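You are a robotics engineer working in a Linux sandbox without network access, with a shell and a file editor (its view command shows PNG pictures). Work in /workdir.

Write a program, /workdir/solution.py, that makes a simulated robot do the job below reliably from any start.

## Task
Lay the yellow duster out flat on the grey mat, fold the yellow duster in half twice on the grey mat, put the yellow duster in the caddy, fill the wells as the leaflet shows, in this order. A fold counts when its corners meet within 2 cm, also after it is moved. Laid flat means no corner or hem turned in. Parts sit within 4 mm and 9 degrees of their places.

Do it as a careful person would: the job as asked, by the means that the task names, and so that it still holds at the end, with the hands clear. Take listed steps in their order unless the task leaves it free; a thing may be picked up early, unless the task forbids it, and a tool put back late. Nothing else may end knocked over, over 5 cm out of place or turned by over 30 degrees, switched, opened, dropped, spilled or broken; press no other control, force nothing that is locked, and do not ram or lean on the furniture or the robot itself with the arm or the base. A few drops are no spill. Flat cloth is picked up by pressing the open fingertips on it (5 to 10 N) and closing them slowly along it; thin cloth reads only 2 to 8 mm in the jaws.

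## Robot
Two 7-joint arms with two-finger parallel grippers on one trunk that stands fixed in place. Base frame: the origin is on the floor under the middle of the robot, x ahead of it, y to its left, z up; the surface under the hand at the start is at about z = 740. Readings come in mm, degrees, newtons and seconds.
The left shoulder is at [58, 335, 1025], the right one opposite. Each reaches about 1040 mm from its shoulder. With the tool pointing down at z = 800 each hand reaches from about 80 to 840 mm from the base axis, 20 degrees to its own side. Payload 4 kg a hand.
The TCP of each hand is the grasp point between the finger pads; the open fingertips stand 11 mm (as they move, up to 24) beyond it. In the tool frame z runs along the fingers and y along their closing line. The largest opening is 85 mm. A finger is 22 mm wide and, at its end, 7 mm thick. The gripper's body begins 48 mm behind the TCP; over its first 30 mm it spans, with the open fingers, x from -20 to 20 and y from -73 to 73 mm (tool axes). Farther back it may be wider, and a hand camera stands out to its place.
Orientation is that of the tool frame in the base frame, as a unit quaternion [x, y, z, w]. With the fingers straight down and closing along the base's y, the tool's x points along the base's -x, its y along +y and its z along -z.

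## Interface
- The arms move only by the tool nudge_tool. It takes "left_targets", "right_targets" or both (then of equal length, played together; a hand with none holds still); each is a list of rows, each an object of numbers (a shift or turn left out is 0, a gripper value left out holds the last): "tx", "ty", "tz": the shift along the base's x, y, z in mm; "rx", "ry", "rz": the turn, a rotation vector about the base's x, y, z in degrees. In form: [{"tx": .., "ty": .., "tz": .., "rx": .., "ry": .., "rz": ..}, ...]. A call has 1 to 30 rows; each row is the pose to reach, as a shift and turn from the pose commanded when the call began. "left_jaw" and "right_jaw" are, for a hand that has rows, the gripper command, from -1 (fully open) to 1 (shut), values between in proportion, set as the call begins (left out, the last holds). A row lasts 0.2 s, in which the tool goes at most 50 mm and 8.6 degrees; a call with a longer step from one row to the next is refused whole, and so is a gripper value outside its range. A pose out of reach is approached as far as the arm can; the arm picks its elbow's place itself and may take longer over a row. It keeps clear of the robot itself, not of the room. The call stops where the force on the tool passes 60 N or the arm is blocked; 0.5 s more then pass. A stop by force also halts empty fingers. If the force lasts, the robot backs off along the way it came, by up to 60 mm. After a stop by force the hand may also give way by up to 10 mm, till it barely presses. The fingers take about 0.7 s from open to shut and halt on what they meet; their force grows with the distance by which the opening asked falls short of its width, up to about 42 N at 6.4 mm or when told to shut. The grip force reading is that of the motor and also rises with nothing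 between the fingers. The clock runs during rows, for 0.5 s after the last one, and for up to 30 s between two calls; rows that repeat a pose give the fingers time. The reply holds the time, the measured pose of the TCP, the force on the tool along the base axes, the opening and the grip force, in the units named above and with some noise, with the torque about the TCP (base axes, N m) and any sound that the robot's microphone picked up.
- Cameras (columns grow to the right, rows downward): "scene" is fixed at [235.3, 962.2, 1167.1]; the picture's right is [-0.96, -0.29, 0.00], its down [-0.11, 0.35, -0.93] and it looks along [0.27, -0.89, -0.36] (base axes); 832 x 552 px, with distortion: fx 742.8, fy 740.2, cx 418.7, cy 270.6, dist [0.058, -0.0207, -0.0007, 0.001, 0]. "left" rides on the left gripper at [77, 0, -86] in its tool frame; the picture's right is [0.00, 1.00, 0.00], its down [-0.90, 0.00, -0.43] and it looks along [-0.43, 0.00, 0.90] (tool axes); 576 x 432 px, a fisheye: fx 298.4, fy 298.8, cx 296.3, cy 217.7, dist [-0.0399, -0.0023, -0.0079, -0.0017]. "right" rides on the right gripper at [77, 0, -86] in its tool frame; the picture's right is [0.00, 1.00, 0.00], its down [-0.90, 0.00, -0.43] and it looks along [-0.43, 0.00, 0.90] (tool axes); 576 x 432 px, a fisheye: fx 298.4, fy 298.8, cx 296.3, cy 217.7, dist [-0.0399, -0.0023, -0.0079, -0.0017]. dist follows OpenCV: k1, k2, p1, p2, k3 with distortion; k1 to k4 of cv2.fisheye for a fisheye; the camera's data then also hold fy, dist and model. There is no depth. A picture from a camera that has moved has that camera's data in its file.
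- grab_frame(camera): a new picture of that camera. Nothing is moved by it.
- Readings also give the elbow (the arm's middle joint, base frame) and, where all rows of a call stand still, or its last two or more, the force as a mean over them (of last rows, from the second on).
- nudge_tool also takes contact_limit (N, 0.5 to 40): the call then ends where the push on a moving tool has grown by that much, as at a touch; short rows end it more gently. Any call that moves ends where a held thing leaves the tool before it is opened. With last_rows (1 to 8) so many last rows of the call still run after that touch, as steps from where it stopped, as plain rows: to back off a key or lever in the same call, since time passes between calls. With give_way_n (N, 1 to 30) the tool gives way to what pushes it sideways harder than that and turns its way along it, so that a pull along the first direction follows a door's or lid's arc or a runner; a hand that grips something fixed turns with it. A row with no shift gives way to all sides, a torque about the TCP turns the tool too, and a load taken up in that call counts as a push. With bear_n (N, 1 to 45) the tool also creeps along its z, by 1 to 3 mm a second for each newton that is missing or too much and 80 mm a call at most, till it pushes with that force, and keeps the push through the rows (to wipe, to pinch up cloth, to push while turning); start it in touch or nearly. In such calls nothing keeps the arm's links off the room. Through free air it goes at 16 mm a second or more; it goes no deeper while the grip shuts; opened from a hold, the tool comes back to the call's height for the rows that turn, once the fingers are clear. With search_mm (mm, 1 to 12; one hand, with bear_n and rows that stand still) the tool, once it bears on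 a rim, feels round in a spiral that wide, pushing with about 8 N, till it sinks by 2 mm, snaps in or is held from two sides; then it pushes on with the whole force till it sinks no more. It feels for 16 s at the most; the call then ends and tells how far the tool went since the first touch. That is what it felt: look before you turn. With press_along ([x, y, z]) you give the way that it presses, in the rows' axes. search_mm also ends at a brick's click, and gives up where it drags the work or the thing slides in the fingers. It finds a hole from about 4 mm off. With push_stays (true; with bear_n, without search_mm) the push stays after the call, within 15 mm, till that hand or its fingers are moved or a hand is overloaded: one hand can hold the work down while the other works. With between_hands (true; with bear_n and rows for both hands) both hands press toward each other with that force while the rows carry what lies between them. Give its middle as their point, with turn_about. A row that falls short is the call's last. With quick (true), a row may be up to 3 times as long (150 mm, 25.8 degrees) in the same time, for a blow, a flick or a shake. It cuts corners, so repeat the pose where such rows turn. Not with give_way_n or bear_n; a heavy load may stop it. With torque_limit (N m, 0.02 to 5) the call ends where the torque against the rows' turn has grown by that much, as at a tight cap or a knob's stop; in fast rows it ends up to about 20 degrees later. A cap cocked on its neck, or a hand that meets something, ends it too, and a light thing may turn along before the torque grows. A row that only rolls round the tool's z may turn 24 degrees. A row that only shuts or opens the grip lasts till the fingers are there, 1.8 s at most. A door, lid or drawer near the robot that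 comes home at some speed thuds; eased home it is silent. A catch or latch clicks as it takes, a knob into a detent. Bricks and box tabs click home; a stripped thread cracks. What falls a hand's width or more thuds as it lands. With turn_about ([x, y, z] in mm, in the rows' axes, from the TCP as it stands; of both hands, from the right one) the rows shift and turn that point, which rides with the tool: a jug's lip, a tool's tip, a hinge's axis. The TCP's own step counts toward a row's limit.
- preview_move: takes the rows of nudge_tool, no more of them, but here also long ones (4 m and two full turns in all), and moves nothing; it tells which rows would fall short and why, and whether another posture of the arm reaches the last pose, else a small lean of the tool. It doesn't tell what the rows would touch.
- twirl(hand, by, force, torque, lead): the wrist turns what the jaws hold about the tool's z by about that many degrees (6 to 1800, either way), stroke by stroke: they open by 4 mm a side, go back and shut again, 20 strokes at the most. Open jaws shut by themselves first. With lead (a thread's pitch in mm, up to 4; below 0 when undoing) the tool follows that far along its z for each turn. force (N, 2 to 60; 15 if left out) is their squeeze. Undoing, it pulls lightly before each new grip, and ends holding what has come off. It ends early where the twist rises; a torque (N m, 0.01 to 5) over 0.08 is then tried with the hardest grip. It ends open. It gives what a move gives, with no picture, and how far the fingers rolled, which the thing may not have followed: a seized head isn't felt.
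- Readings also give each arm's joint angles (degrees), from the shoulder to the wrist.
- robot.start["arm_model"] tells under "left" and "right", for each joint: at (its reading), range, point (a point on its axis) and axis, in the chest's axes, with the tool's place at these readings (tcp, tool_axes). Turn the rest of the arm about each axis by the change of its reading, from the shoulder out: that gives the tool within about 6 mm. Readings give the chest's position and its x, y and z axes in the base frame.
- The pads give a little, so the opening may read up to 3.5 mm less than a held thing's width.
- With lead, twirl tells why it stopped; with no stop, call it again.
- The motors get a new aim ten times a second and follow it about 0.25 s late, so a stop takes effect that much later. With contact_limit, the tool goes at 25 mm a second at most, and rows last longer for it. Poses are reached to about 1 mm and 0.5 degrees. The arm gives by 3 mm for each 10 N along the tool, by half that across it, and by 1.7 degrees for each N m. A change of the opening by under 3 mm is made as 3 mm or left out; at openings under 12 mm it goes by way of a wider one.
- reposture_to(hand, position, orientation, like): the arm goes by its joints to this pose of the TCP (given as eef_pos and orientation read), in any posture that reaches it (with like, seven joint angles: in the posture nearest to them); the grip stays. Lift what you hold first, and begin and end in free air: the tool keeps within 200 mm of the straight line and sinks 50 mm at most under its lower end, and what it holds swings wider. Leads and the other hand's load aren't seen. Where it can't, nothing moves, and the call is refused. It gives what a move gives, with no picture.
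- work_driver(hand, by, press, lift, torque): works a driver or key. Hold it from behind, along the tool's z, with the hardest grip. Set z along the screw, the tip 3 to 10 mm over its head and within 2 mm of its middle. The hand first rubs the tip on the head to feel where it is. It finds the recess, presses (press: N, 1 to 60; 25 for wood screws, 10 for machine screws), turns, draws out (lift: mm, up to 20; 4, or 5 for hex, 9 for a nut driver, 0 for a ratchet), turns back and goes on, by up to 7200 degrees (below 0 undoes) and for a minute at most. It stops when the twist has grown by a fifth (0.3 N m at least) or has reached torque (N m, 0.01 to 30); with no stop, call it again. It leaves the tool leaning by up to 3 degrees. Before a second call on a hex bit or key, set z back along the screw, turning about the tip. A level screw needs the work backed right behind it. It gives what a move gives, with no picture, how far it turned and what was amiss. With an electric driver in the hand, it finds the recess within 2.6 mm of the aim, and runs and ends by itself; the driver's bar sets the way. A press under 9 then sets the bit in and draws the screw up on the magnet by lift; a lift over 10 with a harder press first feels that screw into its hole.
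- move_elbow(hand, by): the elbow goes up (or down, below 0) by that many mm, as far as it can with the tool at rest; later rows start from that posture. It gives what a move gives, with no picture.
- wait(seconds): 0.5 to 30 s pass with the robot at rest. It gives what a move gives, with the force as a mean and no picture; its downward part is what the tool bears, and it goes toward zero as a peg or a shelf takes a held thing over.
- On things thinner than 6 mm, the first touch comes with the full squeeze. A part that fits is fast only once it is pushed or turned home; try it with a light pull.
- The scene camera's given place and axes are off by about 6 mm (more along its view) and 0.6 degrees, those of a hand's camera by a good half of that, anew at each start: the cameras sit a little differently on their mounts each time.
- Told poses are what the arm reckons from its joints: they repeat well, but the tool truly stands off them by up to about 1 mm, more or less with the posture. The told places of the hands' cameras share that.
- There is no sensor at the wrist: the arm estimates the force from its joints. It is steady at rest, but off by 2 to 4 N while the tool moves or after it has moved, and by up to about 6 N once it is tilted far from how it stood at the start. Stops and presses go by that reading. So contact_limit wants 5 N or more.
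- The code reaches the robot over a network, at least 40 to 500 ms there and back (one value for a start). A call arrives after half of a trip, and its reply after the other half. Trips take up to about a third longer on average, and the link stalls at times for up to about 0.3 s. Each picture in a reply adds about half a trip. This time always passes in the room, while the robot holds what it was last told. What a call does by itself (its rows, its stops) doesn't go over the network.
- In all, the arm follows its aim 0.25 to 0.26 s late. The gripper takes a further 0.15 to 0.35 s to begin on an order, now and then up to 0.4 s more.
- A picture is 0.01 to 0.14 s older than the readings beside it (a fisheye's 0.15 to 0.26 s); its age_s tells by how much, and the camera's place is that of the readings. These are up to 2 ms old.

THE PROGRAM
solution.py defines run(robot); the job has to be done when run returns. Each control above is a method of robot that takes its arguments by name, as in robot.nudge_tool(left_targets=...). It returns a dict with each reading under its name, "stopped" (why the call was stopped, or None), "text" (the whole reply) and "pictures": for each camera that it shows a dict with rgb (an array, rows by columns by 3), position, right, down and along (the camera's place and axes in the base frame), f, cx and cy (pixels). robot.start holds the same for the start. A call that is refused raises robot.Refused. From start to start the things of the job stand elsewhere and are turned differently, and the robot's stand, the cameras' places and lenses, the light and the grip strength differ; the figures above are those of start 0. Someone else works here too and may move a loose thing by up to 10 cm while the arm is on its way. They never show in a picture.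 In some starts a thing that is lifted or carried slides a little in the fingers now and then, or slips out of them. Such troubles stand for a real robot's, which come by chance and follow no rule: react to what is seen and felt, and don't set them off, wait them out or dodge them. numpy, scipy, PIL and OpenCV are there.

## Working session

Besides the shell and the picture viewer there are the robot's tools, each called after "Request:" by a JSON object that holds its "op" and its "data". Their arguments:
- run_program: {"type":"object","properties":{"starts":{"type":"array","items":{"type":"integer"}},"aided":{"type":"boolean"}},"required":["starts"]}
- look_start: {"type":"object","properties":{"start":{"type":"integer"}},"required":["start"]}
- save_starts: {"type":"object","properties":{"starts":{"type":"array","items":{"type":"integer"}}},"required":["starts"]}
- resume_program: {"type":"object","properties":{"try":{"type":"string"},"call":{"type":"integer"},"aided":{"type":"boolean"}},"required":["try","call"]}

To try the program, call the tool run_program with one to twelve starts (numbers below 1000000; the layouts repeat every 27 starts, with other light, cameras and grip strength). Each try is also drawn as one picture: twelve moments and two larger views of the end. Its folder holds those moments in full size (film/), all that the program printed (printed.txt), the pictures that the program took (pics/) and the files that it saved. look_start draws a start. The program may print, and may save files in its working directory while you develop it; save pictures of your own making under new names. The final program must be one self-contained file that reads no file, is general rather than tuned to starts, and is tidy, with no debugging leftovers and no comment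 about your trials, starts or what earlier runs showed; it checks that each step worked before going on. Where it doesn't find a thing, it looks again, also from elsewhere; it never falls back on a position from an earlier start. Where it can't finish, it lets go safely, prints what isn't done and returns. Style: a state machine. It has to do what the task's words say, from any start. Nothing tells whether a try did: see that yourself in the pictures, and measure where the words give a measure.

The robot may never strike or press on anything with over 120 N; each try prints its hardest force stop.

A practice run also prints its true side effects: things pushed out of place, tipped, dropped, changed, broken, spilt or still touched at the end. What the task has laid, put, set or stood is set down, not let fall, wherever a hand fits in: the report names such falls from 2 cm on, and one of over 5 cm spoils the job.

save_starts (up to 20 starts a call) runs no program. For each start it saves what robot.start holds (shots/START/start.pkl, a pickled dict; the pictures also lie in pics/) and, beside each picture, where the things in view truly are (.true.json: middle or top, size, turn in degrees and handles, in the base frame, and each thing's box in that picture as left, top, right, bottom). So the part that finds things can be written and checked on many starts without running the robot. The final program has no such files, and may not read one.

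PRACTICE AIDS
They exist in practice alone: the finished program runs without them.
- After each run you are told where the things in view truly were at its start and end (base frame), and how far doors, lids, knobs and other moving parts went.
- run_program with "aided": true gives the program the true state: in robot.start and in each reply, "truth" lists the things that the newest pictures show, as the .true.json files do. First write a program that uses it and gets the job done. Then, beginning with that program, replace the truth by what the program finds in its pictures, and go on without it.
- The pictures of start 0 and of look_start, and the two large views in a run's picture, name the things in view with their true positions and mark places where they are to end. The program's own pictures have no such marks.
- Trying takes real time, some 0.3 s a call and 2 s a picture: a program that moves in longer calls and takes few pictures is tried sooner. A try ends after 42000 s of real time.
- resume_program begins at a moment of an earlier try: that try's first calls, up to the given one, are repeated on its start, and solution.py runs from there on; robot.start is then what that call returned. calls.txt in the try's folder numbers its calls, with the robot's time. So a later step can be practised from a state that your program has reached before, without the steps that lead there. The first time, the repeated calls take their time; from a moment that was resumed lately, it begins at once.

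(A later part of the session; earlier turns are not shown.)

Request:
{"op": "run_program", "data": {"starts": [325,327,328,332,335,336,338,343,348,350], "aided": true}}

```text
start 325: the program ran to its end; ended at 452 s after 205 calls; force stops 0; side effects: none; picture: runs/087_start325/film.png
truly, at the start (base frame, mm): yellow duster middle [610.0, -315.0, 741.0], its own corners [[811.0, -407.0, 741.0], [704.0, -124.0, 742.0], [419.0, -227.0, 741.0], [527.0, -496.0, 724.0]], 100% lying open; grey mat top [445.0, -8.0, 744.0], turned -94.0 degrees; caddy top [381.0, 320.0, 746.0], turned -90.0 degrees; caddy middle [430.0, 320.0, 755.0], turned -90.0 degrees; silver paint bottle middle [367.0, 637.0, 755.0], turned 178.0 degrees; gold paint bottle middle [548.0, 549.0, 783.0], turned -95.0 degrees; black paint bottle middle [460.0, 585.0, 783.0], turned 9.0 degrees; white glue bottle middle [543.0, 485.0, 792.0], turned -95.0 degrees; red paint dauber middle [366.0, 445.0, 766.0], turned -9.0 degrees; blue paint dauber middle [396.0, 503.0, 776.0], turned 39.0 degrees; green paint dauber middle [268.0, 599.0, 751.0], turned 86.0 degrees; orange paint dauber middle [386.0, 561.0, 776.0], turned -119.0 degrees; grey mat middle [445.0, -8.0, 742.0], turned -94.0 degrees; bottle board middle [441.0, 526.0, 743.0], turned -95.0 degrees; caddy leaflet middle [762.0, 304.0, 873.0], turned -89.0 degrees
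truly, at the end (base frame, mm): yellow duster middle [610.0, -315.0, 741.0], its own corners [[811.0, -407.0, 741.0], [704.0, -124.0, 742.0], [419.0, -227.0, 741.0], [527.0, -496.0, 724.0]], 100% lying open; grey mat top [445.0, -8.0, 744.0], turned -94.0 degrees; caddy top [381.0, 321.0, 746.0], turned -90.0 degrees; caddy middle [430.0, 321.0, 755.0], turned -90.0 degrees; silver paint bottle middle [556.0, 394.0, 783.0], turned -176.0 degrees; gold paint bottle middle [557.0, 346.0, 783.0], turned -50.0 degrees; black paint bottle middle [557.0, 298.0, 783.0], turned 99.0 degrees; white glue bottle middle [558.0, 250.0, 792.0], turned 10.0 degrees; red paint dauber middle [505.0, 392.0, 776.0], turned 40.0 degrees; blue paint dauber middle [507.0, 346.0, 776.0], turned 24.0 degrees; green paint dauber middle [506.0, 298.0, 776.0], turned -63.0 degrees; orange paint dauber middle [506.0, 250.0, 776.0], turned -74.0 degrees; caddy leaflet middle [762.0, 304.0, 873.0], turned -89.0 degrees; bottle board middle [441.0, 526.0, 743.0], turned -95.0 degrees; grey mat middle [445.0, -8.0, 742.0], turned -94.0 degrees
insert: reposture_to was refused: it found no way there; nothing moved
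set_aside: reposture_to was refused: it found no way there; nothing moved

start 327: the program ran to its end; ended at 647 s after 270 calls; force stops 0; side effects: none; picture: runs/087_start327/film.png
truly, at the start (base frame, mm): yellow duster middle [668.0, -354.0, 741.0], its own corners [[882.0, -410.0, 741.0], [727.0, -150.0, 742.0], [465.0, -300.0, 741.0], [616.0, -549.0, 727.0]], 100% lying open; grey mat top [488.0, -52.0, 744.0], turned -92.0 degrees; caddy top [438.0, 261.0, 746.0], turned -87.0 degrees; caddy middle [487.0, 264.0, 755.0], turned -87.0 degrees; silver paint bottle middle [381.0, 506.0, 783.0], turned -108.0 degrees; gold paint bottle middle [593.0, 572.0, 755.0], turned 179.0 degrees; black paint bottle middle [662.0, 438.0, 755.0], turned 93.0 degrees; white glue bottle middle [572.0, 455.0, 792.0], turned -84.0 degrees; red paint dauber middle [290.0, 506.0, 751.0], turned -89.0 degrees; blue paint dauber middle [506.0, 497.0, 776.0], turned -174.0 degrees; green paint dauber middle [305.0, 419.0, 751.0], turned 90.0 degrees; orange paint dauber middle [528.0, 586.0, 751.0], turned 178.0 degrees; bottle board middle [480.0, 470.0, 743.0], turned -90.0 degrees; grey mat middle [488.0, -52.0, 742.0], turned -92.0 degrees; caddy leaflet middle [822.0, 271.0, 873.0], turned -100.0 degrees
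truly, at the end (base frame, mm): yellow duster middle [668.0, -354.0, 741.0], its own corners [[882.0, -410.0, 741.0], [727.0, -150.0, 742.0], [465.0, -300.0, 741.0], [616.0, -549.0, 727.0]], 100% lying open; grey mat top [488.0, -52.0, 744.0], turned -92.0 degrees; caddy top [438.0, 261.0, 746.0], turned -87.0 degrees; caddy middle [487.0, 264.0, 755.0], turned -87.0 degrees; silver paint bottle middle [612.0, 344.0, 783.0], turned -109.0 degrees; gold paint bottle middle [614.0, 295.0, 783.0], turned 169.0 degrees; black paint bottle middle [617.0, 249.0, 783.0], turned -173.0 degrees; white glue bottle middle [620.0, 200.0, 792.0], turned 6.0 degrees; red paint dauber middle [560.0, 341.0, 776.0], turned 54.0 degrees; blue paint dauber middle [563.0, 293.0, 776.0], turned -173.0 degrees; green paint dauber middle [565.0, 245.0, 776.0], turned -109.0 degrees; orange paint dauber middle [568.0, 197.0, 776.0], turned -168.0 degrees; caddy leaflet middle [822.0, 271.0, 873.0], turned -100.0 degrees; bottle board middle [479.0, 470.0, 743.0], turned -90.0 degrees; grey mat middle [488.0, -52.0, 742.0], turned -92.0 degrees
fetch: a move was stopped: stopped in row 10 (left hand): the held thing left the tool; the commanded pose is now the measured one
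insert: reposture_to was refused: it found no way there; nothing moved

start 328: the program ran to its end; ended at 489 s after 212 calls; force stops 0; side effects: none; picture: runs/087_start328/film.png
truly, at the start (base frame, mm): yellow duster middle [841.0, -373.0, 740.0], its own corners [[994.0, -533.0, 741.0], [1001.0, -231.0, 742.0], [698.0, -218.0, 741.0], [691.0, -520.0, 741.0]], 100% lying open; grey mat top [635.0, -36.0, 744.0], turned -90.0 degrees; caddy top [581.0, 270.0, 746.0], turned -90.0 degrees; caddy middle [630.0, 270.0, 755.0], turned -90.0 degrees; silver paint bottle middle [824.0, 425.0, 755.0], turned 91.0 degrees; gold paint bottle middle [724.0, 511.0, 783.0], turned 77.0 degrees; black paint bottle middle [653.0, 533.0, 783.0], turned -126.0 degrees; white glue bottle middle [486.0, 496.0, 792.0], turned 146.0 degrees; red paint dauber middle [534.0, 386.0, 770.0], turned 103.0 degrees; blue paint dauber middle [526.0, 446.0, 776.0], turned 13.0 degrees; green paint dauber middle [452.0, 444.0, 751.0], turned -96.0 degrees; orange paint dauber middle [694.0, 387.0, 770.0], turned 22.0 degrees; grey mat middle [635.0, -36.0, 742.0], turned -90.0 degrees; bottle board middle [630.0, 470.0, 743.0], turned -90.0 degrees
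truly, at the end (base frame, mm): yellow duster middle [841.0, -373.0, 740.0], its own corners [[994.0, -533.0, 741.0], [1001.0, -231.0, 742.0], [698.0, -218.0, 741.0], [691.0, -520.0, 741.0]], 100% lying open; grey mat top [635.0, -36.0, 744.0], turned -90.0 degrees; caddy top [581.0, 270.0, 746.0], turned -90.0 degrees; caddy middle [630.0, 270.0, 755.0], turned -90.0 degrees; silver paint bottle middle [757.0, 342.0, 783.0], turned 33.0 degrees; gold paint bottle middle [758.0, 293.0, 783.0], turned -179.0 degrees; black paint bottle middle [758.0, 247.0, 783.0], turned 10.0 degrees; white glue bottle middle [759.0, 199.0, 792.0], turned 11.0 degrees; red paint dauber middle [707.0, 343.0, 776.0], turned 114.0 degrees; blue paint dauber middle [706.0, 294.0, 776.0], turned 43.0 degrees; green paint dauber middle [706.0, 246.0, 776.0], turned 31.0 degrees; orange paint dauber middle [706.0, 198.0, 776.0], turned 164.0 degrees; caddy leaflet middle [950.0, 232.0, 873.0], turned -93.0 degrees; bottle board middle [630.0, 470.0, 743.0], turned -90.0 degrees; grey mat middle [635.0, -36.0, 742.0], turned -90.0 degrees

start 332: the program ran to its end; ended at 450 s after 192 calls; force stops 0; side effects: none; picture: runs/087_start332/film.png
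truly, at the start (base frame, mm): yellow duster middle [806.0, -322.0, 741.0], its own corners [[1006.0, -413.0, 741.0], [899.0, -130.0, 742.0], [618.0, -243.0, 741.0], [726.0, -499.0, 765.0]], 100% lying open; grey mat top [632.0, -6.0, 744.0], turned -91.0 degrees; caddy top [561.0, 310.0, 746.0], turned -87.0 degrees; caddy middle [610.0, 313.0, 755.0], turned -87.0 degrees; silver paint bottle middle [665.0, 536.0, 783.0], turned -173.0 degrees; gold paint bottle middle [767.0, 496.0, 783.0], turned -158.0 degrees; black paint bottle middle [643.0, 587.0, 783.0], turned 135.0 degrees; white glue bottle middle [618.0, 492.0, 792.0], turned -92.0 degrees; red paint dauber middle [442.0, 541.0, 751.0], turned 89.0 degrees; blue paint dauber middle [574.0, 434.0, 751.0], turned -114.0 degrees; green paint dauber middle [720.0, 442.0, 766.0], turned -137.0 degrees; orange paint dauber middle [553.0, 528.0, 776.0], turned -152.0 degrees; grey mat middle [632.0, -6.0, 742.0], turned -91.0 degrees; bottle board middle [623.0, 524.0, 743.0], turned -87.0 degrees
truly, at the end (base frame, mm): yellow duster middle [806.0, -322.0, 741.0], its own corners [[1006.0, -413.0, 741.0], [899.0, -130.0, 742.0], [618.0, -243.0, 741.0], [726.0, -499.0, 765.0]], 100% lying open; grey mat top [632.0, -6.0, 744.0], turned -91.0 degrees; caddy top [561.0, 310.0, 746.0], turned -87.0 degrees; caddy middle [610.0, 313.0, 755.0], turned -87.0 degrees; silver paint bottle middle [734.0, 392.0, 783.0], turned 52.0 degrees; gold paint bottle middle [736.0, 343.0, 783.0], turned -129.0 degrees; black paint bottle middle [739.0, 295.0, 783.0], turned -166.0 degrees; white glue bottle middle [742.0, 248.0, 792.0], turned 13.0 degrees; red paint dauber middle [683.0, 388.0, 776.0], turned -102.0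 degrees; blue paint dauber middle [685.0, 342.0, 776.0], turned -123.0 degrees; green paint dauber middle [688.0, 293.0, 776.0], turned -21.0 degrees; orange paint dauber middle [690.0, 245.0, 776.0], turned -107.0 degrees; bottle board middle [624.0, 525.0, 743.0], turned -87.0 degrees; caddy leaflet middle [973.0, 221.0, 873.0], turned -102.0 degrees; grey mat middle [632.0, -6.0, 742.0], turned -91.0 degrees

start 335: the program ran to its end; ended at 472 s after 207 calls; force stops 0; side effects: none; picture: runs/087_start335/film.png
truly, at the start (base frame, mm): yellow duster middle [735.0, -456.0, 741.0], its own corners [[940.0, -537.0, 741.0], [815.0, -262.0, 742.0], [538.0, -385.0, 741.0], [680.0, -541.0, 749.0]], 98% lying open; grey mat top [595.0, -101.0, 744.0], turned -86.0 degrees; caddy top [531.0, 220.0, 746.0], turned -90.0 degrees; caddy middle [580.0, 220.0, 755.0], turned -90.0 degrees; silver paint bottle middle [399.0, 395.0, 755.0], turned -94.0 degrees; gold paint bottle middle [690.0, 476.0, 783.0], turned -159.0 degrees; black paint bottle middle [716.0, 368.0, 783.0], turned -123.0 degrees; white glue bottle middle [648.0, 557.0, 757.0], turned -7.0 degrees; red paint dauber middle [423.0, 445.0, 770.0], turned -60.0 degrees; blue paint dauber middle [628.0, 443.0, 776.0], turned 170.0 degrees; green paint dauber middle [520.0, 338.0, 769.0], turned 103.0 degrees; orange paint dauber middle [580.0, 337.0, 770.0], turned 56.0 degrees; grey mat middle [595.0, -101.0, 742.0], turned -86.0 degrees; bottle board middle [595.0, 421.0, 743.0], turned -93.0 degrees
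truly, at the end (base frame, mm): yellow duster middle [735.0, -456.0, 741.0], its own corners [[940.0, -537.0, 741.0], [815.0, -262.0, 742.0], [538.0, -385.0, 741.0], [680.0, -541.0, 749.0]], 98% lying open; grey mat top [595.0, -101.0, 744.0], turned -86.0 degrees; caddy top [531.0, 220.0, 746.0], turned -90.0 degrees; caddy middle [580.0, 220.0, 755.0], turned -90.0 degrees; silver paint bottle middle [710.0, 292.0, 783.0], turned 27.0 degrees; gold paint bottle middle [708.0, 245.0, 783.0], turned -54.0 degrees; black paint bottle middle [707.0, 197.0, 783.0], turned -63.0 degrees; white glue bottle middle [708.0, 149.0, 792.0], turned -36.0 degrees; red paint dauber middle [657.0, 292.0, 776.0], turned -61.0 degrees; blue paint dauber middle [657.0, 244.0, 776.0], turned -159.0 degrees; green paint dauber middle [657.0, 196.0, 776.0], turned -148.0 degrees; orange paint dauber middle [656.0, 149.0, 776.0], turned -163.0 degrees; caddy leaflet middle [908.0, 171.0, 873.0], turned -87.0 degrees; bottle board middle [595.0, 421.0, 743.0], turned -93.0 degrees; grey mat middle [595.0, -101.0, 742.0], turned -86.0 degrees
set_aside: reposture_to was refused: it found no way there; nothing moved
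set_aside: reposture_to was refused: it found no way there; nothing moved
set_aside: reposture_to was refused: it found no way there; nothing moved

start 336: the program ran to its end; ended at 374 s after 169 calls; force stops 0; side effects: none; picture: runs/087_start336/film.png
truly, at the start (base frame, mm): yellow duster middle [648.0, -307.0, 741.0], its own corners [[828.0, -436.0, 741.0], [778.0, -138.0, 742.0], [478.0, -182.0, 745.0], [528.0, -480.0, 741.0]], 100% lying open; grey mat top [490.0, -22.0, 744.0], turned -88.0 degrees; caddy top [446.0, 322.0, 746.0], turned -93.0 degrees; caddy middle [495.0, 320.0, 755.0], turned -93.0 degrees; silver paint bottle middle [365.0, 499.0, 783.0], turned -55.0 degrees; gold paint bottle middle [452.0, 580.0, 783.0], turned -13.0 degrees; black paint bottle middle [551.0, 500.0, 783.0], turned -14.0 degrees; white glue bottle middle [679.0, 522.0, 772.0], turned 68.0 degrees; red paint dauber middle [583.0, 584.0, 776.0], turned -178.0 degrees; blue paint dauber middle [338.0, 558.0, 776.0], turned 150.0 degrees; green paint dauber middle [390.0, 636.0, 751.0], turned -176.0 degrees; orange paint dauber middle [429.0, 528.0, 776.0], turned -91.0 degrees; bottle board middle [468.0, 528.0, 743.0], turned -87.0 degrees; grey mat middle [490.0, -22.0, 742.0], turned -88.0 degrees; caddy leaflet middle [807.0, 350.0, 873.0], turned -86.0 degrees
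truly, at the end (base frame, mm): yellow duster middle [648.0, -307.0, 741.0], its own corners [[828.0, -436.0, 741.0], [778.0, -138.0, 742.0], [478.0, -182.0, 745.0], [528.0, -480.0, 741.0]], 100% lying open; grey mat top [490.0, -22.0, 744.0], turned -88.0 degrees; caddy top [446.0, 322.0, 746.0], turned -92.0 degrees; caddy middle [495.0, 320.0, 755.0], turned -92.0 degrees; silver paint bottle middle [626.0, 388.0, 783.0], turned -55.0 degrees; gold paint bottle middle [624.0, 340.0, 783.0], turned 93.0 degrees; black paint bottle middle [622.0, 292.0, 783.0], turned 92.0 degrees; white glue bottle middle [620.0, 244.0, 792.0], turned 105.0 degrees; red paint dauber middle [575.0, 390.0, 776.0], turned -178.0 degrees; blue paint dauber middle [572.0, 342.0, 776.0], turned -179.0 degrees; green paint dauber middle [569.0, 294.0, 776.0], turned 65.0 degrees; orange paint dauber middle [569.0, 246.0, 776.0], turned -58.0 degrees; caddy leaflet middle [807.0, 350.0, 873.0], turned -86.0 degrees; bottle board middle [468.0, 528.0, 743.0], turned -87.0 degrees; grey mat middle [490.0, -22.0, 742.0], turned -88.0 degrees

start 338: the program ran to its end; ended at 445 s after 188 calls; force stops 0; side effects: none; picture: runs/087_start338/film.png
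truly, at the start (base frame, mm): yellow duster middle [827.0, -426.0, 741.0], its own corners [[1011.0, -545.0, 741.0], [949.0, -252.0, 742.0], [651.0, -309.0, 741.0], [714.0, -597.0, 732.0]], 100% lying open; grey mat top [641.0, -110.0, 744.0], turned -87.0 degrees; caddy top [577.0, 206.0, 746.0], turned -90.0 degrees; caddy middle [626.0, 206.0, 755.0], turned -90.0 degrees; silver paint bottle middle [556.0, 329.0, 773.0], turned 21.0 degrees; gold paint bottle middle [720.0, 382.0, 783.0], turned -38.0 degrees; black paint bottle middle [487.0, 478.0, 783.0], turned 78.0 degrees; white glue bottle middle [847.0, 419.0, 757.0], turned 83.0 degrees; red paint dauber middle [684.0, 515.0, 751.0], turned 179.0 degrees; blue paint dauber middle [531.0, 432.0, 776.0], turned -104.0 degrees; green paint dauber middle [641.0, 515.0, 751.0], turned 1.0 degrees; orange paint dauber middle [612.0, 366.0, 776.0], turned -115.0 degrees; grey mat middle [641.0, -110.0, 742.0], turned -87.0 degrees; bottle board middle [630.0, 420.0, 743.0], turned -90.0 degrees
truly, at the end (base frame, mm): yellow duster middle [827.0, -426.0, 741.0], its own corners [[1011.0, -545.0, 741.0], [949.0, -252.0, 742.0], [651.0, -309.0, 741.0], [714.0, -597.0, 732.0]], 100% lying open; grey mat top [641.0, -110.0, 744.0], turned -87.0 degrees; caddy top [577.0, 206.0, 746.0], turned -90.0 degrees; caddy middle [626.0, 206.0, 755.0], turned -90.0 degrees; silver paint bottle middle [755.0, 280.0, 783.0], turned 152.0 degrees; gold paint bottle middle [755.0, 230.0, 783.0], turned 52.0 degrees; black paint bottle middle [754.0, 183.0, 783.0], turned -57.0 degrees; white glue bottle middle [755.0, 136.0, 792.0], turned 54.0 degrees; red paint dauber middle [703.0, 279.0, 776.0], turned 81.0 degrees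; blue paint dauber middle [703.0, 231.0, 776.0], turned -73.0 degrees; green paint dauber middle [703.0, 184.0, 776.0], turned -111.0 degrees; orange paint dauber middle [702.0, 135.0, 776.0], turned 109.0 degrees; caddy leaflet middle [976.0, 243.0, 873.0], turned -97.0 degrees; bottle board middle [630.0, 420.0, 743.0], turned -90.0 degrees; grey mat middle [641.0, -110.0, 742.0], turned -87.0 degrees

start 343: the program ran to its end; ended at 600 s after 276 calls; force stops 0; side effects: none; picture: runs/087_start343/film.png
truly, at the start (base frame, mm): yellow duster middle [697.0, -361.0, 740.0], its own corners [[893.0, -461.0, 741.0], [796.0, -174.0, 742.0], [508.0, -271.0, 741.0], [620.0, -462.0, 753.0]], 99% lying open; grey mat top [545.0, -10.0, 744.0], turned -91.0 degrees; caddy top [478.0, 308.0, 746.0], turned -91.0 degrees; caddy middle [527.0, 307.0, 755.0], turned -91.0 degrees; silver paint bottle middle [575.0, 460.0, 783.0], turned -141.0 degrees; gold paint bottle middle [688.0, 628.0, 755.0], turned -18.0 degrees; black paint bottle middle [490.0, 525.0, 783.0], turned 73.0 degrees; white glue bottle middle [737.0, 480.0, 757.0], turned 93.0 degrees; red paint dauber middle [538.0, 433.0, 751.0], turned 64.0 degrees; blue paint dauber middle [425.0, 527.0, 776.0], turned -22.0 degrees; green paint dauber middle [632.0, 546.0, 776.0], turned -180.0 degrees; orange paint dauber middle [345.0, 501.0, 751.0], turned -89.0 degrees; grey mat middle [545.0, -10.0, 742.0], turned -91.0 degrees; bottle board middle [530.0, 520.0, 743.0], turned -90.0 degrees; caddy leaflet middle [866.0, 366.0, 873.0], turned -96.0 degrees
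truly, at the end (base frame, mm): yellow duster middle [697.0, -361.0, 740.0], its own corners [[893.0, -461.0, 741.0], [796.0, -174.0, 742.0], [508.0, -271.0, 741.0], [620.0, -462.0, 753.0]], 99% lying open; grey mat top [545.0, -10.0, 744.0], turned -91.0 degrees; caddy top [478.0, 308.0, 746.0], turned -91.0 degrees; caddy middle [527.0, 307.0, 755.0], turned -91.0 degrees; silver paint bottle middle [656.0, 376.0, 783.0], turned -141.0 degrees; gold paint bottle middle [657.0, 329.0, 783.0], turned -76.0 degrees; black paint bottle middle [655.0, 281.0, 783.0], turned -178.0 degrees; white glue bottle middle [655.0, 232.0, 792.0], turned 122.0 degrees; red paint dauber middle [604.0, 376.0, 776.0], turned 41.0 degrees; blue paint dauber middle [604.0, 329.0, 776.0], turned 8.0 degrees; green paint dauber middle [604.0, 281.0, 776.0], turned 149.0 degrees; orange paint dauber middle [602.0, 234.0, 776.0], turned 125.0 degrees; caddy leaflet middle [866.0, 366.0, 873.0], turned -96.0 degrees; bottle board middle [530.0, 521.0, 743.0], turned -90.0 degrees; grey mat middle [545.0, -10.0, 742.0], turned -91.0 degrees
insert: the hand does not hold the orange dauber

start 348: the program ran to its end; ended at 541 s after 232 calls; force stops 0; side effects: none; picture: runs/087_start348/film.png
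truly, at the start (base frame, mm): yellow duster middle [580.0, -332.0, 741.0], its own corners [[796.0, -380.0, 741.0], [632.0, -127.0, 746.0], [374.0, -287.0, 741.0], [537.0, -499.0, 769.0]], 100% lying open; grey mat top [502.0, 2.0, 744.0], turned -89.0 degrees; caddy top [447.0, 313.0, 746.0], turned -92.0 degrees; caddy middle [496.0, 312.0, 755.0], turned -92.0 degrees; silver paint bottle middle [402.0, 533.0, 783.0], turned 97.0 degrees; gold paint bottle middle [596.0, 593.0, 783.0], turned -41.0 degrees; black paint bottle middle [432.0, 487.0, 783.0], turned 25.0 degrees; white glue bottle middle [382.0, 659.0, 757.0], turned -165.0 degrees; red paint dauber middle [590.0, 451.0, 770.0], turned 144.0 degrees; blue paint dauber middle [456.0, 627.0, 751.0], turned 12.0 degrees; green paint dauber middle [504.0, 441.0, 751.0], turned -144.0 degrees; orange paint dauber middle [477.0, 514.0, 776.0], turned 53.0 degrees; bottle board middle [510.0, 541.0, 743.0], turned -78.0 degrees; grey mat middle [502.0, 2.0, 742.0], turned -89.0 degrees
truly, at the end (base frame, mm): yellow duster middle [580.0, -332.0, 741.0], its own corners [[796.0, -380.0, 741.0], [632.0, -127.0, 746.0], [374.0, -287.0, 741.0], [537.0, -499.0, 769.0]], 100% lying open; grey mat top [502.0, 2.0, 744.0], turned -89.0 degrees; caddy top [447.0, 313.0, 746.0], turned -92.0 degrees; caddy middle [496.0, 312.0, 755.0], turned -92.0 degrees; silver paint bottle middle [626.0, 381.0, 783.0], turned 8.0 degrees; gold paint bottle middle [624.0, 333.0, 783.0], turned 64.0 degrees; black paint bottle middle [623.0, 285.0, 783.0], turned 131.0 degrees; white glue bottle middle [622.0, 238.0, 792.0], turned 105.0 degrees; red paint dauber middle [574.0, 381.0, 776.0], turned 144.0 degrees; blue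 paint dauber middle [572.0, 335.0, 776.0], turned -21.0 degrees; green paint dauber middle [572.0, 286.0, 776.0], turned -126.0 degrees; orange paint dauber middle [571.0, 239.0, 776.0], turned 83.0 degrees; caddy leaflet middle [816.0, 351.0, 873.0], turned -88.0 degrees; bottle board middle [510.0, 541.0, 743.0], turned -78.0 degrees; grey mat middle [502.0, 2.0, 742.0], turned -89.0 degrees

start 350: the program ran to its end; ended at 455 s after 207 calls; force stops 0; side effects: none; picture: runs/087_start350/film.png
truly, at the start (base frame, mm): yellow duster middle [759.0, -430.0, 741.0], its own corners [[909.0, -593.0, 740.0], [921.0, -291.0, 742.0], [618.0, -273.0, 745.0], [606.0, -575.0, 741.0]], 100% lying open; grey mat top [544.0, -118.0, 744.0], turned -92.0 degrees; caddy top [467.0, 214.0, 746.0], turned -93.0 degrees; caddy middle [516.0, 212.0, 755.0], turned -93.0 degrees; silver paint bottle middle [574.0, 425.0, 783.0], turned 177.0 degrees; gold paint bottle middle [643.0, 483.0, 783.0], turned 122.0 degrees; black paint bottle middle [526.0, 419.0, 783.0], turned 74.0 degrees; white glue bottle middle [647.0, 400.0, 792.0], turned -121.0 degrees; red paint dauber middle [443.0, 482.0, 776.0], turned -163.0 degrees; blue paint dauber middle [548.0, 344.0, 751.0], turned -176.0 degrees; green paint dauber middle [390.0, 426.0, 776.0], turned -105.0 degrees; orange paint dauber middle [547.0, 488.0, 776.0], turned 114.0 degrees; grey mat middle [544.0, -118.0, 742.0], turned -92.0 degrees; bottle board middle [515.0, 438.0, 743.0], turned -88.0 degrees; caddy leaflet middle [869.0, 203.0, 873.0], turned -91.0 degrees
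truly, at the end (base frame, mm): yellow duster middle [759.0, -430.0, 741.0], its own corners [[909.0, -593.0, 740.0], [921.0, -291.0, 742.0], [618.0, -273.0, 745.0], [606.0, -575.0, 741.0]], 100% lying open; grey mat top [544.0, -118.0, 744.0], turned -92.0 degrees; caddy top [467.0, 214.0, 746.0], turned -93.0 degrees; caddy middle [516.0, 212.0, 755.0], turned -93.0 degrees; silver paint bottle middle [648.0, 279.0, 783.0], turned 176.0 degrees; gold paint bottle middle [645.0, 231.0, 783.0], turned 143.0 degrees; black paint bottle middle [643.0, 183.0, 783.0], turned 179.0 degrees; white glue bottle middle [641.0, 135.0, 792.0], turned -17.0 degrees; red paint dauber middle [597.0, 280.0, 776.0], turned -163.0 degrees; blue paint dauber middle [595.0, 233.0, 776.0], turned -142.0 degrees; green paint dauber middle [592.0, 185.0, 776.0], turned -134.0 degrees; orange paint dauber middle [590.0, 137.0, 776.0], turned 146.0 degrees; caddy leaflet middle [869.0, 203.0, 873.0], turned -91.0 degrees; bottle board middle [515.0, 439.0, 743.0], turned -88.0 degrees; grey mat middle [544.0, -118.0, 742.0], turned -92.0 degrees
fetch: a move was stopped: stopped in row 6 (left hand): the held thing left the tool; the commanded pose is now the measured one
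```

```bash
cd /workdir && wc -l src/*.py dev/*.py && cat src/a_geometry.py src/b_robot.py
```

```text
    91 src/a_geometry.py
   331 src/b_robot.py
   127 src/c_mat.py
    67 src/d_duster.py
    86 src/e_fit.py
    46 src/e_things.py
    74 src/f_caddy.py
    87 src/g_bottles.py
   419 src/h_cloth.py
   125 src/i_plan.py
   201 src/j_fill.py
    48 src/y_job.py
     2 dev/_b.py
    10 dev/_bt.py
     5 dev/_c.py
    18 dev/_leaf.py
    14 dev/_rim.py
    19 dev/_smoke.py
    18 dev/_t_b.py
    19 dev/_t_p.py
    27 dev/_v.py
     1 dev/bot.py
     1 dev/flat.py
    18 dev/lay.py
    52 dev/log.py
    27 dev/mock.py
    11 dev/resume.py
     1 dev/starts.py
    36 dev/survey.py
     9 dev/t1.py
     9 dev/var.py
  1999 total
"""Lay out and fold the duster, put it in the caddy, then fill the caddy's wells.

Units are mm, degrees and newtons, in the robot's base frame unless a Frame is named.
A pose is a pair: the place of the TCP and the tool's rotation matrix.
"""
import itertools
import time
from dataclasses import dataclass

import cv2
import numpy as np
from scipy.ndimage import gaussian_filter1d
from scipy.optimize import least_squares
from scipy.spatial.transform import Rotation

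LEFT, RIGHT = HANDS = ("left", "right")
OTHER = {LEFT: RIGHT, RIGHT: LEFT}
UP = np.array([0.0, 0.0, 1.0])
FINGERS_DOWN = np.diag([-1.0, 1.0, -1.0])
TABLE_Z = 740.0


class Setback(Exception):
    """A step did not have the result it should have."""


# ---------------------------------------------------------------- geometry

def norm(v):
    return np.linalg.norm(v, axis=-1)


def unit(v):
    v = np.asarray(v, float)
    return v / np.maximum(norm(v), 1e-9)[..., None]


def level(v):
    return np.asarray(v, float) * [1, 1, 0]


def wrap(angle, low=-180.0):
    return (angle - low) % 360 + low


def heading(v):
    return np.degrees(np.arctan2(v[1], v[0]))


def toward(angle):
    return np.array([np.cos(np.radians(angle)), np.sin(np.radians(angle)), 0.0])


def turn(rotvec):
    """Rotation matrix of a rotation vector in degrees."""
    return cv2.Rodrigues(np.radians(np.asarray(rotvec, float)))[0]


def rotvec(matrix):
    return Rotation.from_matrix(matrix).as_rotvec(degrees=True)


def attitude(yaw, lean=(0.0, 0.0, 0.0)):
    """Tool rotation: yaw about the vertical, then the fingers lean along a level vector of degrees."""
    return turn(np.cross(lean, UP)) @ turn(UP * yaw) @ FINGERS_DOWN


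def yaw_and_lean(tool):
    lean = unit(level(tool[:, 2])) * np.degrees(np.arccos(np.clip(-tool[2, 2], -1, 1)))
    return heading(-(turn(np.cross(UP, lean)) @ tool)[:, 0]), lean


class Frame:
    """A level frame on the table."""

    def __init__(self, origin, yaw):
        self.origin, self.yaw = np.array(origin, float), float(yaw)
        self.ex, self.ey = toward(yaw), toward(yaw + 90)
        self.axes = np.array([self.ex, self.ey, UP])

    def at(self, x, y, z=0.0):
        return self.origin + x * self.ex + y * self.ey + z * UP

    def world(self, points):
        return self.origin + np.asarray(points, float) @ self.axes

    def local(self, points):
        return (np.asarray(points, float) - self.origin) @ self.axes.T

    def tool(self, yaw, lean_x=0.0, lean_y=0.0):
        return attitude(self.yaw + yaw, lean_x * self.ex + lean_y * self.ey)
# ---------------------------------------------------------------- gripper and cameras

CAMERA_AT = np.array([77.0, 0.0, -86.0])
CAMERA_AXES = turn([0, -25.5, 0]) @ turn([0, 0, 90])
CLEAR_SIGHT = np.array([-0.26, 0.0, 0.966])
TABLE_TINT = np.array([-0.41, -0.05])


def tip_length(opening):
    """How far the fingertips stand beyond the TCP."""
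    return np.interp(opening, [0, 25, 35, 45, 60, 85], [24.2, 24, 23.1, 22, 18.8, 11])


def tips_on(point, tool, opening):
    """The pose that has the fingertips' lowest edge at the point."""
    return point - tool[:, 2] * tip_length(opening) + tool[:, 0] * np.clip(8 * tool[2, 0], -1, 1) * 11, tool


def tips_at(point, tool, opening=0.0):
    """The pose that has the middle between the fingertips at the point."""
    return point - tool[:, 2] * tip_length(opening), tool


def finger_boxes(opening):
    """The fingers, their links and the palm as boxes in the tool frame: lowest and highest corner."""
    pad, tip = opening / 2, tip_length(opening)
    side = np.array([[[-11, pad, tip - 9], [11, pad + 7, tip]],
                     [[-11, pad, tip - 37], [11, pad + 14, tip - 9]],
                     [[-20, min(pad, 22), -48], [20, pad + 13, tip - 36]],
                     [[-14, pad, -48], [14, min(pad + 36, 73), tip - 36]],
                     [[-14, pad, -48], [14, min(pad + 54, 73), tip - 54]]])
    return np.concatenate([side, side * [1, -1, 1], [[[-20, -73, -92], [20, 73, -48]]]])


class Camera:
    """What has been learnt about a hand's camera: its mount error and its colour cast."""

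    def __init__(self):
        self.mount, self.gains = np.zeros(6), np.ones(3, np.float32)

    def balance(self, views):
        """Set the gains so that the table, the greenest wide thing in view, gets its proper tint."""
        tints = np.concatenate([view.tint[view.clear & (view.rgb[..., 1] > 60)][::7] for view in views])
        green = np.array([np.percentile(tints[:, 0], 6), TABLE_TINT[1]])
        for radius in (0.2, 0.12, 0.08, 0.08):
            green = np.median(tints[norm(tints - green) < radius], axis=0)
        self.gains[::2] *= np.exp(TABLE_TINT - green)
        for view in views:
            view.develop()


class View:
    """A picture of a hand's camera, with the pose and the opening of that hand."""

    def __init__(self, picture, camera, pose, opening):
        self.raw, self.camera, self.opening = picture["rgb"], camera, opening
        self.focal = np.array([picture["f"], picture["fy"]])
        self.centre = np.array([picture["cx"], picture["cy"]])
        self.dist = np.array(picture["dist"], float)
        u, _, vt = np.linalg.svd(np.array([picture[k] for k in ("right", "down", "along")]).T + pose[1] @ CAMERA_AXES / 2)
        self.told_place, self.told_axes = (picture["position"] + pose[0] + pose[1] @ CAMERA_AT) / 2, u @ vt
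        tool = self.told_axes @ CAMERA_AXES.T
        self.pose = self.told_place - tool @ CAMERA_AT, tool
        self.develop()

    def develop(self):
        """Balanced colours, their tint (logs of red and blue over green) and the pixels clear of the hand."""
        self.rgb = (np.float32(self.raw) + 8) * self.camera.gains - 8
        logs = np.log(cv2.GaussianBlur(self.rgb, (0, 0), 0.8) + 8)
        self.tint = logs[..., ::2] - logs[..., 1:2]
        hidden = np.full(self.rgb.shape[:2], 1, np.uint8)
        cv2.circle(hidden, tuple(int(v) for v in self.centre), int(self.focal[0] * 0.97), 0, -1)
        for box in finger_boxes(self.opening):
            corners = self.pose[0] + np.array(list(itertools.product(*box.T))) @ self.pose[1].T
            cv2.fillConvexPoly(hidden, cv2.convexHull(np.int32(self.project(corners))), 1)
        hidden[:2] = hidden[-2:] = 1
        self.clear = cv2.dilate(hidden, np.ones((7, 7), np.uint8)) == 0

    def placed(self, mount=None):
        mount = self.camera.mount if mount is None else mount
        return self.told_place + self.told_axes @ mount[:3], self.told_axes @ turn(mount[3:])

    def bent(self, angle):
        k, a2 = self.dist, angle * angle
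        return angle * (1 + a2 * (k[0] + a2 * (k[1] + a2 * (k[2] + a2 * k[3]))))

    def project(self, points):
        place, axes = self.placed()
        q = (np.asarray(points, float) - place) @ axes
        radius = np.hypot(q[..., 0], q[..., 1]) + 1e-9
        angle = np.arctan2(radius, q[..., 2])
        spread = np.where(angle < 1.25, self.bent(angle), angle) / radius
        return q[..., :2] * spread[..., None] * self.focal + self.centre

    def rays(self, pixels, mount=None):
        q = (np.asarray(pixels, float) - self.centre) / self.focal
        radius = norm(q) + 1e-9
        angle = radius.copy()
        for _ in range(6):
            angle += radius - self.bent(angle)
        place, axes = self.placed(mount)
        rays = np.concatenate([q * (np.sin(angle) / radius)[..., None], np.cos(angle)[..., None]], -1)
        return place, rays @ axes.T

    def ground(self, pixels, z, mount=None):
        """Where the pixels' rays meet the level z."""
        place, rays = self.rays(pixels, mount)
        return place + rays * ((z - place[2]) / np.minimum(rays[..., 2], -1e-3))[..., None]

    def sample(self, points, *images):
        """For each image its values at the pixels of the points; zero outside the picture."""
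        pixels = np.float32(self.project(points))
        grid = pixels.reshape(len(pixels), -1, 2)
        return [cv2.remap(np.float32(image), grid, None, cv2.INTER_LINEAR).reshape(pixels.shape[:-1] + image.shape[2:])
                for image in images]


# ---------------------------------------------------------------- arms

TRAVEL_Z = TABLE_Z + 140


class Arm:
    """Closed-form joint angles of an arm, to judge reach and to choose a posture."""

    def __init__(self, start, hand):
        model = start["arm_model"][hand]
        points, axes = np.array(model["point"], float), unit(model["axis"])
        tcp, self.tool = np.array(model["tcp"], float), np.array(model["tool_axes"], float).T
        for i in range(6, -1, -1):
            back = turn(-axes[i] * model["at"][i])
            points[i:], tcp = (points[i:] - points[i]) @ back.T + points[i], back @ (tcp - points[i]) + points[i]
            axes[i:], self.tool = axes[i:] @ back.T, back @ self.tool
        self.signs, self.ranges = np.sign(axes.sum(1)), np.array(model["range"], float)
        self.shoulder = points[1] + start["chest position"]
        self.upper, self.fore, self.hand = np.diff([*points[1::2, 2], tcp[2]])

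    def reach(self, pose):
        """From the shoulder to the wrist."""
        return pose[0] - self.hand * pose[1][:, 2] - self.shoulder

    def limbs(self, pose):
        """The upper arm, the forearm and the hand as vectors, with the elbow up."""
        reach = self.reach(pose)
        way, span = unit(reach), np.clip(norm(reach), 150, self.upper + self.fore - 0.1)
        along = (self.upper ** 2 + span ** 2 - self.fore ** 2) / (2 * span)
        upper = way * along + unit(UP - way * way[2]) * np.sqrt(self.upper ** 2 - along ** 2)
        return np.array([upper, way * span - upper, pose[1][:, 2] * self.hand])

    def spine(self, pose):
        """Points along the arm's middle, down to the gripper."""
        return self.shoulder + np.cumsum(np.repeat(self.limbs(pose) / 12, 12, axis=0), axis=0)[:-6]

    def joints(self, pose):
        angles, frame = [], np.eye(3)
        for limb in self.limbs(pose):
            x, y, z = frame.T @ unit(limb)
            swing, bend = np.degrees([np.arctan2(y, x), np.arccos(np.clip(z, -1, 1))])
            if len(angles) == 4 and abs(swing) > 90:
                swing, bend = wrap(swing + 180), -bend
            frame = frame @ turn(UP * swing) @ turn([0, bend, 0])
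            angles += [swing, bend]
        return np.array(angles + [heading((frame.T @ pose[1] @ self.tool.T)[:, 0])]) * self.signs

    def slack(self, pose):
        """Degrees left to the nearest limit; a stretched arm counts as one."""
        joints = self.joints(pose)
        return min(np.min(joints - self.ranges[:, 0]), np.min(self.ranges[:, 1] - joints), joints[3] - 20)

    def wound_yaw(self, pose, joints=None):
        """The pose's yaw, counted on through whole turns as the wrist has to make them."""
        cut = heading(self.reach(pose))
        if joints is not None:
            angles = np.array(joints) * self.signs
            cut -= angles[6] + angles[4] * np.cos(np.radians(angles[5]))
        return wrap(yaw_and_lean(pose[1])[0], cut)


class Rig:
    """The robot, with its latest readings and moves given as poses."""

    def __init__(self, robot):
        self.robot, self.reading = robot, robot.start
        self.arms = {hand: Arm(robot.start, hand) for hand in HANDS}
        self.cameras = {hand: Camera() for hand in HANDS}

    def call(self, control, **arguments):
        try:
            self.reading = getattr(self.robot, control)(**arguments)
        except self.robot.Refused as refusal:
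            raise Setback(f"{control} was refused: {refusal}") from None
        return self.reading["stopped"]

    def pose(self, hand):
        return (np.array(self.reading[hand + "_eef_pos"], float),
                Rotation.from_quat(self.reading[hand + "_orientation"]).as_matrix())

    def opening(self, hand):
        return self.reading[hand + "_width"]

    def squeeze(self, hand):
        return self.reading[hand + "_grip_force"]

    def force(self, hand):
        return np.array(self.reading[hand + "_wrist_force"], float)

    def view(self, hand, picture):
        return View(picture, self.cameras[hand], self.pose(hand), self.opening(hand))

    def look(self, hand):
        time.sleep(0.4)
        return self.view(hand, self.robot.grab_frame(camera=hand)["pictures"][hand])

    def rows(self, hand, path):
        place, tool = self.pose(hand)
        rows, last = [], np.zeros(3)
        for point, rotation in path:
            spin = rotvec(rotation @ tool.T)
            last = spin - 360 * unit(spin) if norm(spin) > 90 and spin @ last < 0 else spin
            rows.append(dict(zip(("tx", "ty", "tz", "rx", "ry", "rz"), map(float, [*(point - place), *last]))))
        return rows

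    def nudge(self, rows, jaws=None, **options):
        options.update({hand + "_targets": rows[hand] for hand in rows})
        options.update({hand + "_jaw": float(np.clip(1 - opening / 42.5, -1, 1)) for hand, opening in (jaws or {}).items()})
        return self.call("nudge_tool", **options)

    def hold(self, hands, jaws=None, rows=1, **options):
        return self.nudge({hand: [{"tz": 0.0}] * rows for hand in hands}, jaws, **options)

    def paths(self, goals, step, swing, unwind):
        """Poses in small steps through each hand's goals, all hands reaching theirs together."""
        def state(hand, pose, last_yaw):
            yaw, lean = yaw_and_lean(pose[1])
            return np.r_[pose[0], lean, self.arms[hand].wound_yaw(pose) if unwind else wrap(yaw, last_yaw - 180)]

        def poses(start, way, count):
            return [(s[:3], attitude(s[6], s[3:6])) for s in start + np.outer(np.arange(count + 1) / count, way)]

        def rows_needed(start, way):
            tools = [tool for _, tool in poses(start, way, 8)]
            return max(norm(way[:3]) / step, *(8 * norm(rotvec(b @ a.T)) / swing for a, b in zip(tools, tools[1:])))

        goals = {hand: goal if isinstance(goal, list) else [goal] for hand, goal in goals.items()}
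        now, paths = {}, {hand: [] for hand in goals}
        for hand in goals:
            now[hand] = state(hand, self.pose(hand), 0)
            now[hand][6] = self.arms[hand].wound_yaw(self.pose(hand), self.reading[hand + "_joint angles"])
        for leg in zip(*goals.values()):
            ways = {hand: state(hand, pose, now[hand][6]) - now[hand] for hand, pose in zip(goals, leg)}
            count = int(max(rows_needed(now[hand], way) for hand, way in ways.items())) + 1
            for hand, way in ways.items():
                paths[hand] += poses(now[hand], way, count)[1:]
                now[hand] = now[hand] + way
        return paths

    def miss(self, hand, pose):
        place, tool = self.pose(hand)
        return max(norm(place - pose[0]), 2 * norm(rotvec(tool @ pose[1].T)))

    def move(self, goals, jaws=None, step=40.0, swing=7.5, unwind=False, **options):
        """Move through the goals. Returns why the robot stopped, if it did."""
        paths = self.paths(goals, step, swing, unwind)
        for first in range(0, len(next(iter(paths.values()))), 30):
            parts = {hand: path[first:first + 30] for hand, path in paths.items()}
            stopped = self.nudge({hand: self.rows(hand, part) for hand, part in parts.items()}, jaws, **options)
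            if stopped:
                return stopped
            jaws = None
            if "bear_n" not in options and any(self.miss(hand, part[-1]) > 4 for hand, part in parts.items()):
                rest = self.paths({hand: part[-1] for hand, part in parts.items()}, step, swing, False)
                stopped = self.nudge({hand: self.rows(hand, path[:30]) for hand, path in rest.items()}, **options)
                if stopped or any(self.miss(hand, part[-1]) > 8 for hand, part in parts.items()):
                    return stopped or "out of reach"
        return None

    def shift(self, shifts, **options):
        return self.move({hand: (self.pose(hand)[0] + by, self.pose(hand)[1]) for hand, by in shifts.items()}, **options)

    def repose(self, hand, pose):
        """Go to the pose by the joints, into the posture with the elbow up."""
        return self.call("reposture_to", hand=hand, position=pose[0].tolist(), like=self.arms[hand].joints(pose).tolist(),
                         orientation=Rotation.from_matrix(pose[1]).as_quat().tolist())

    def go(self, goals, **options):
        stopped = self.move(goals, **options)
        if stopped:
            raise Setback(f"a move was stopped: {stopped}")

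    def fly(self, goals, jaws=None, height=TRAVEL_Z):
        """Go to the goals through free air: up, across and down."""
        def raised(pose):
            return np.r_[pose[0][:2], max(pose[0][2], height)], pose[1]

        legs = {hand: [raised(self.pose(hand)), raised(goal), goal] for hand, goal in goals.items()}
        if self.move(legs, jaws, step=45, swing=8, unwind=True):
            for hand, goal in goals.items():
                if self.miss(hand, goal) > 8:
                    self.move({hand: raised(self.pose(hand))})
                    self.repose(hand, raised(goal))
            self.go(goals, jaws=jaws)

    def room(self, hand, pose, other=None):
        """The arm's slack at the pose. Nearness to the other arm, if its pose is given, counts as a limit."""
        slack = self.arms[hand].slack(pose)
        if other is None:
            return slack
        gap = norm(self.arms[hand].spine(pose)[:, None] - self.arms[OTHER[hand]].spine(other)).min()
        return min(slack, (gap - 100) / 3)

    def roomy(self, hand, choices, poses_of, slack=4.0, other=None):
        """The first choice whose poses leave the arm that much room, else the one that leaves most."""
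        def least(choice):
            return min(self.room(hand, pose, other) for pose in poses_of(choice))

        for choice in choices:
            if least(choice) >= slack:
                return choice
        return max(choices, key=least)

    def viewpoint(self, hand, target, yaw, distance, lean=(0.0, 0.0, 0.0)):
        """A pose in easy reach from which the camera has the target clear of the fingers."""
        outward = unit(level(target - self.arms[hand].shoulder))
        tools = [attitude(yaw + twist, lean + extra * outward) for extra, twist in
                 sorted(itertools.product(range(-20, 50, 5), range(-45, 46, 15)), key=lambda o: 3 * abs(o[0]) + abs(o[1]))]
        poses = [(target - tool @ (distance * CLEAR_SIGHT + CAMERA_AT), tool) for tool in tools]
        return self.roomy(hand, poses, lambda pose: [pose], 15)

    def look_at(self, hand, target, yaw, distance, lean=(0.0, 0.0, 0.0)):
        self.fly({hand: self.viewpoint(hand, target, yaw, distance, lean)})
        return self.look(hand)
```

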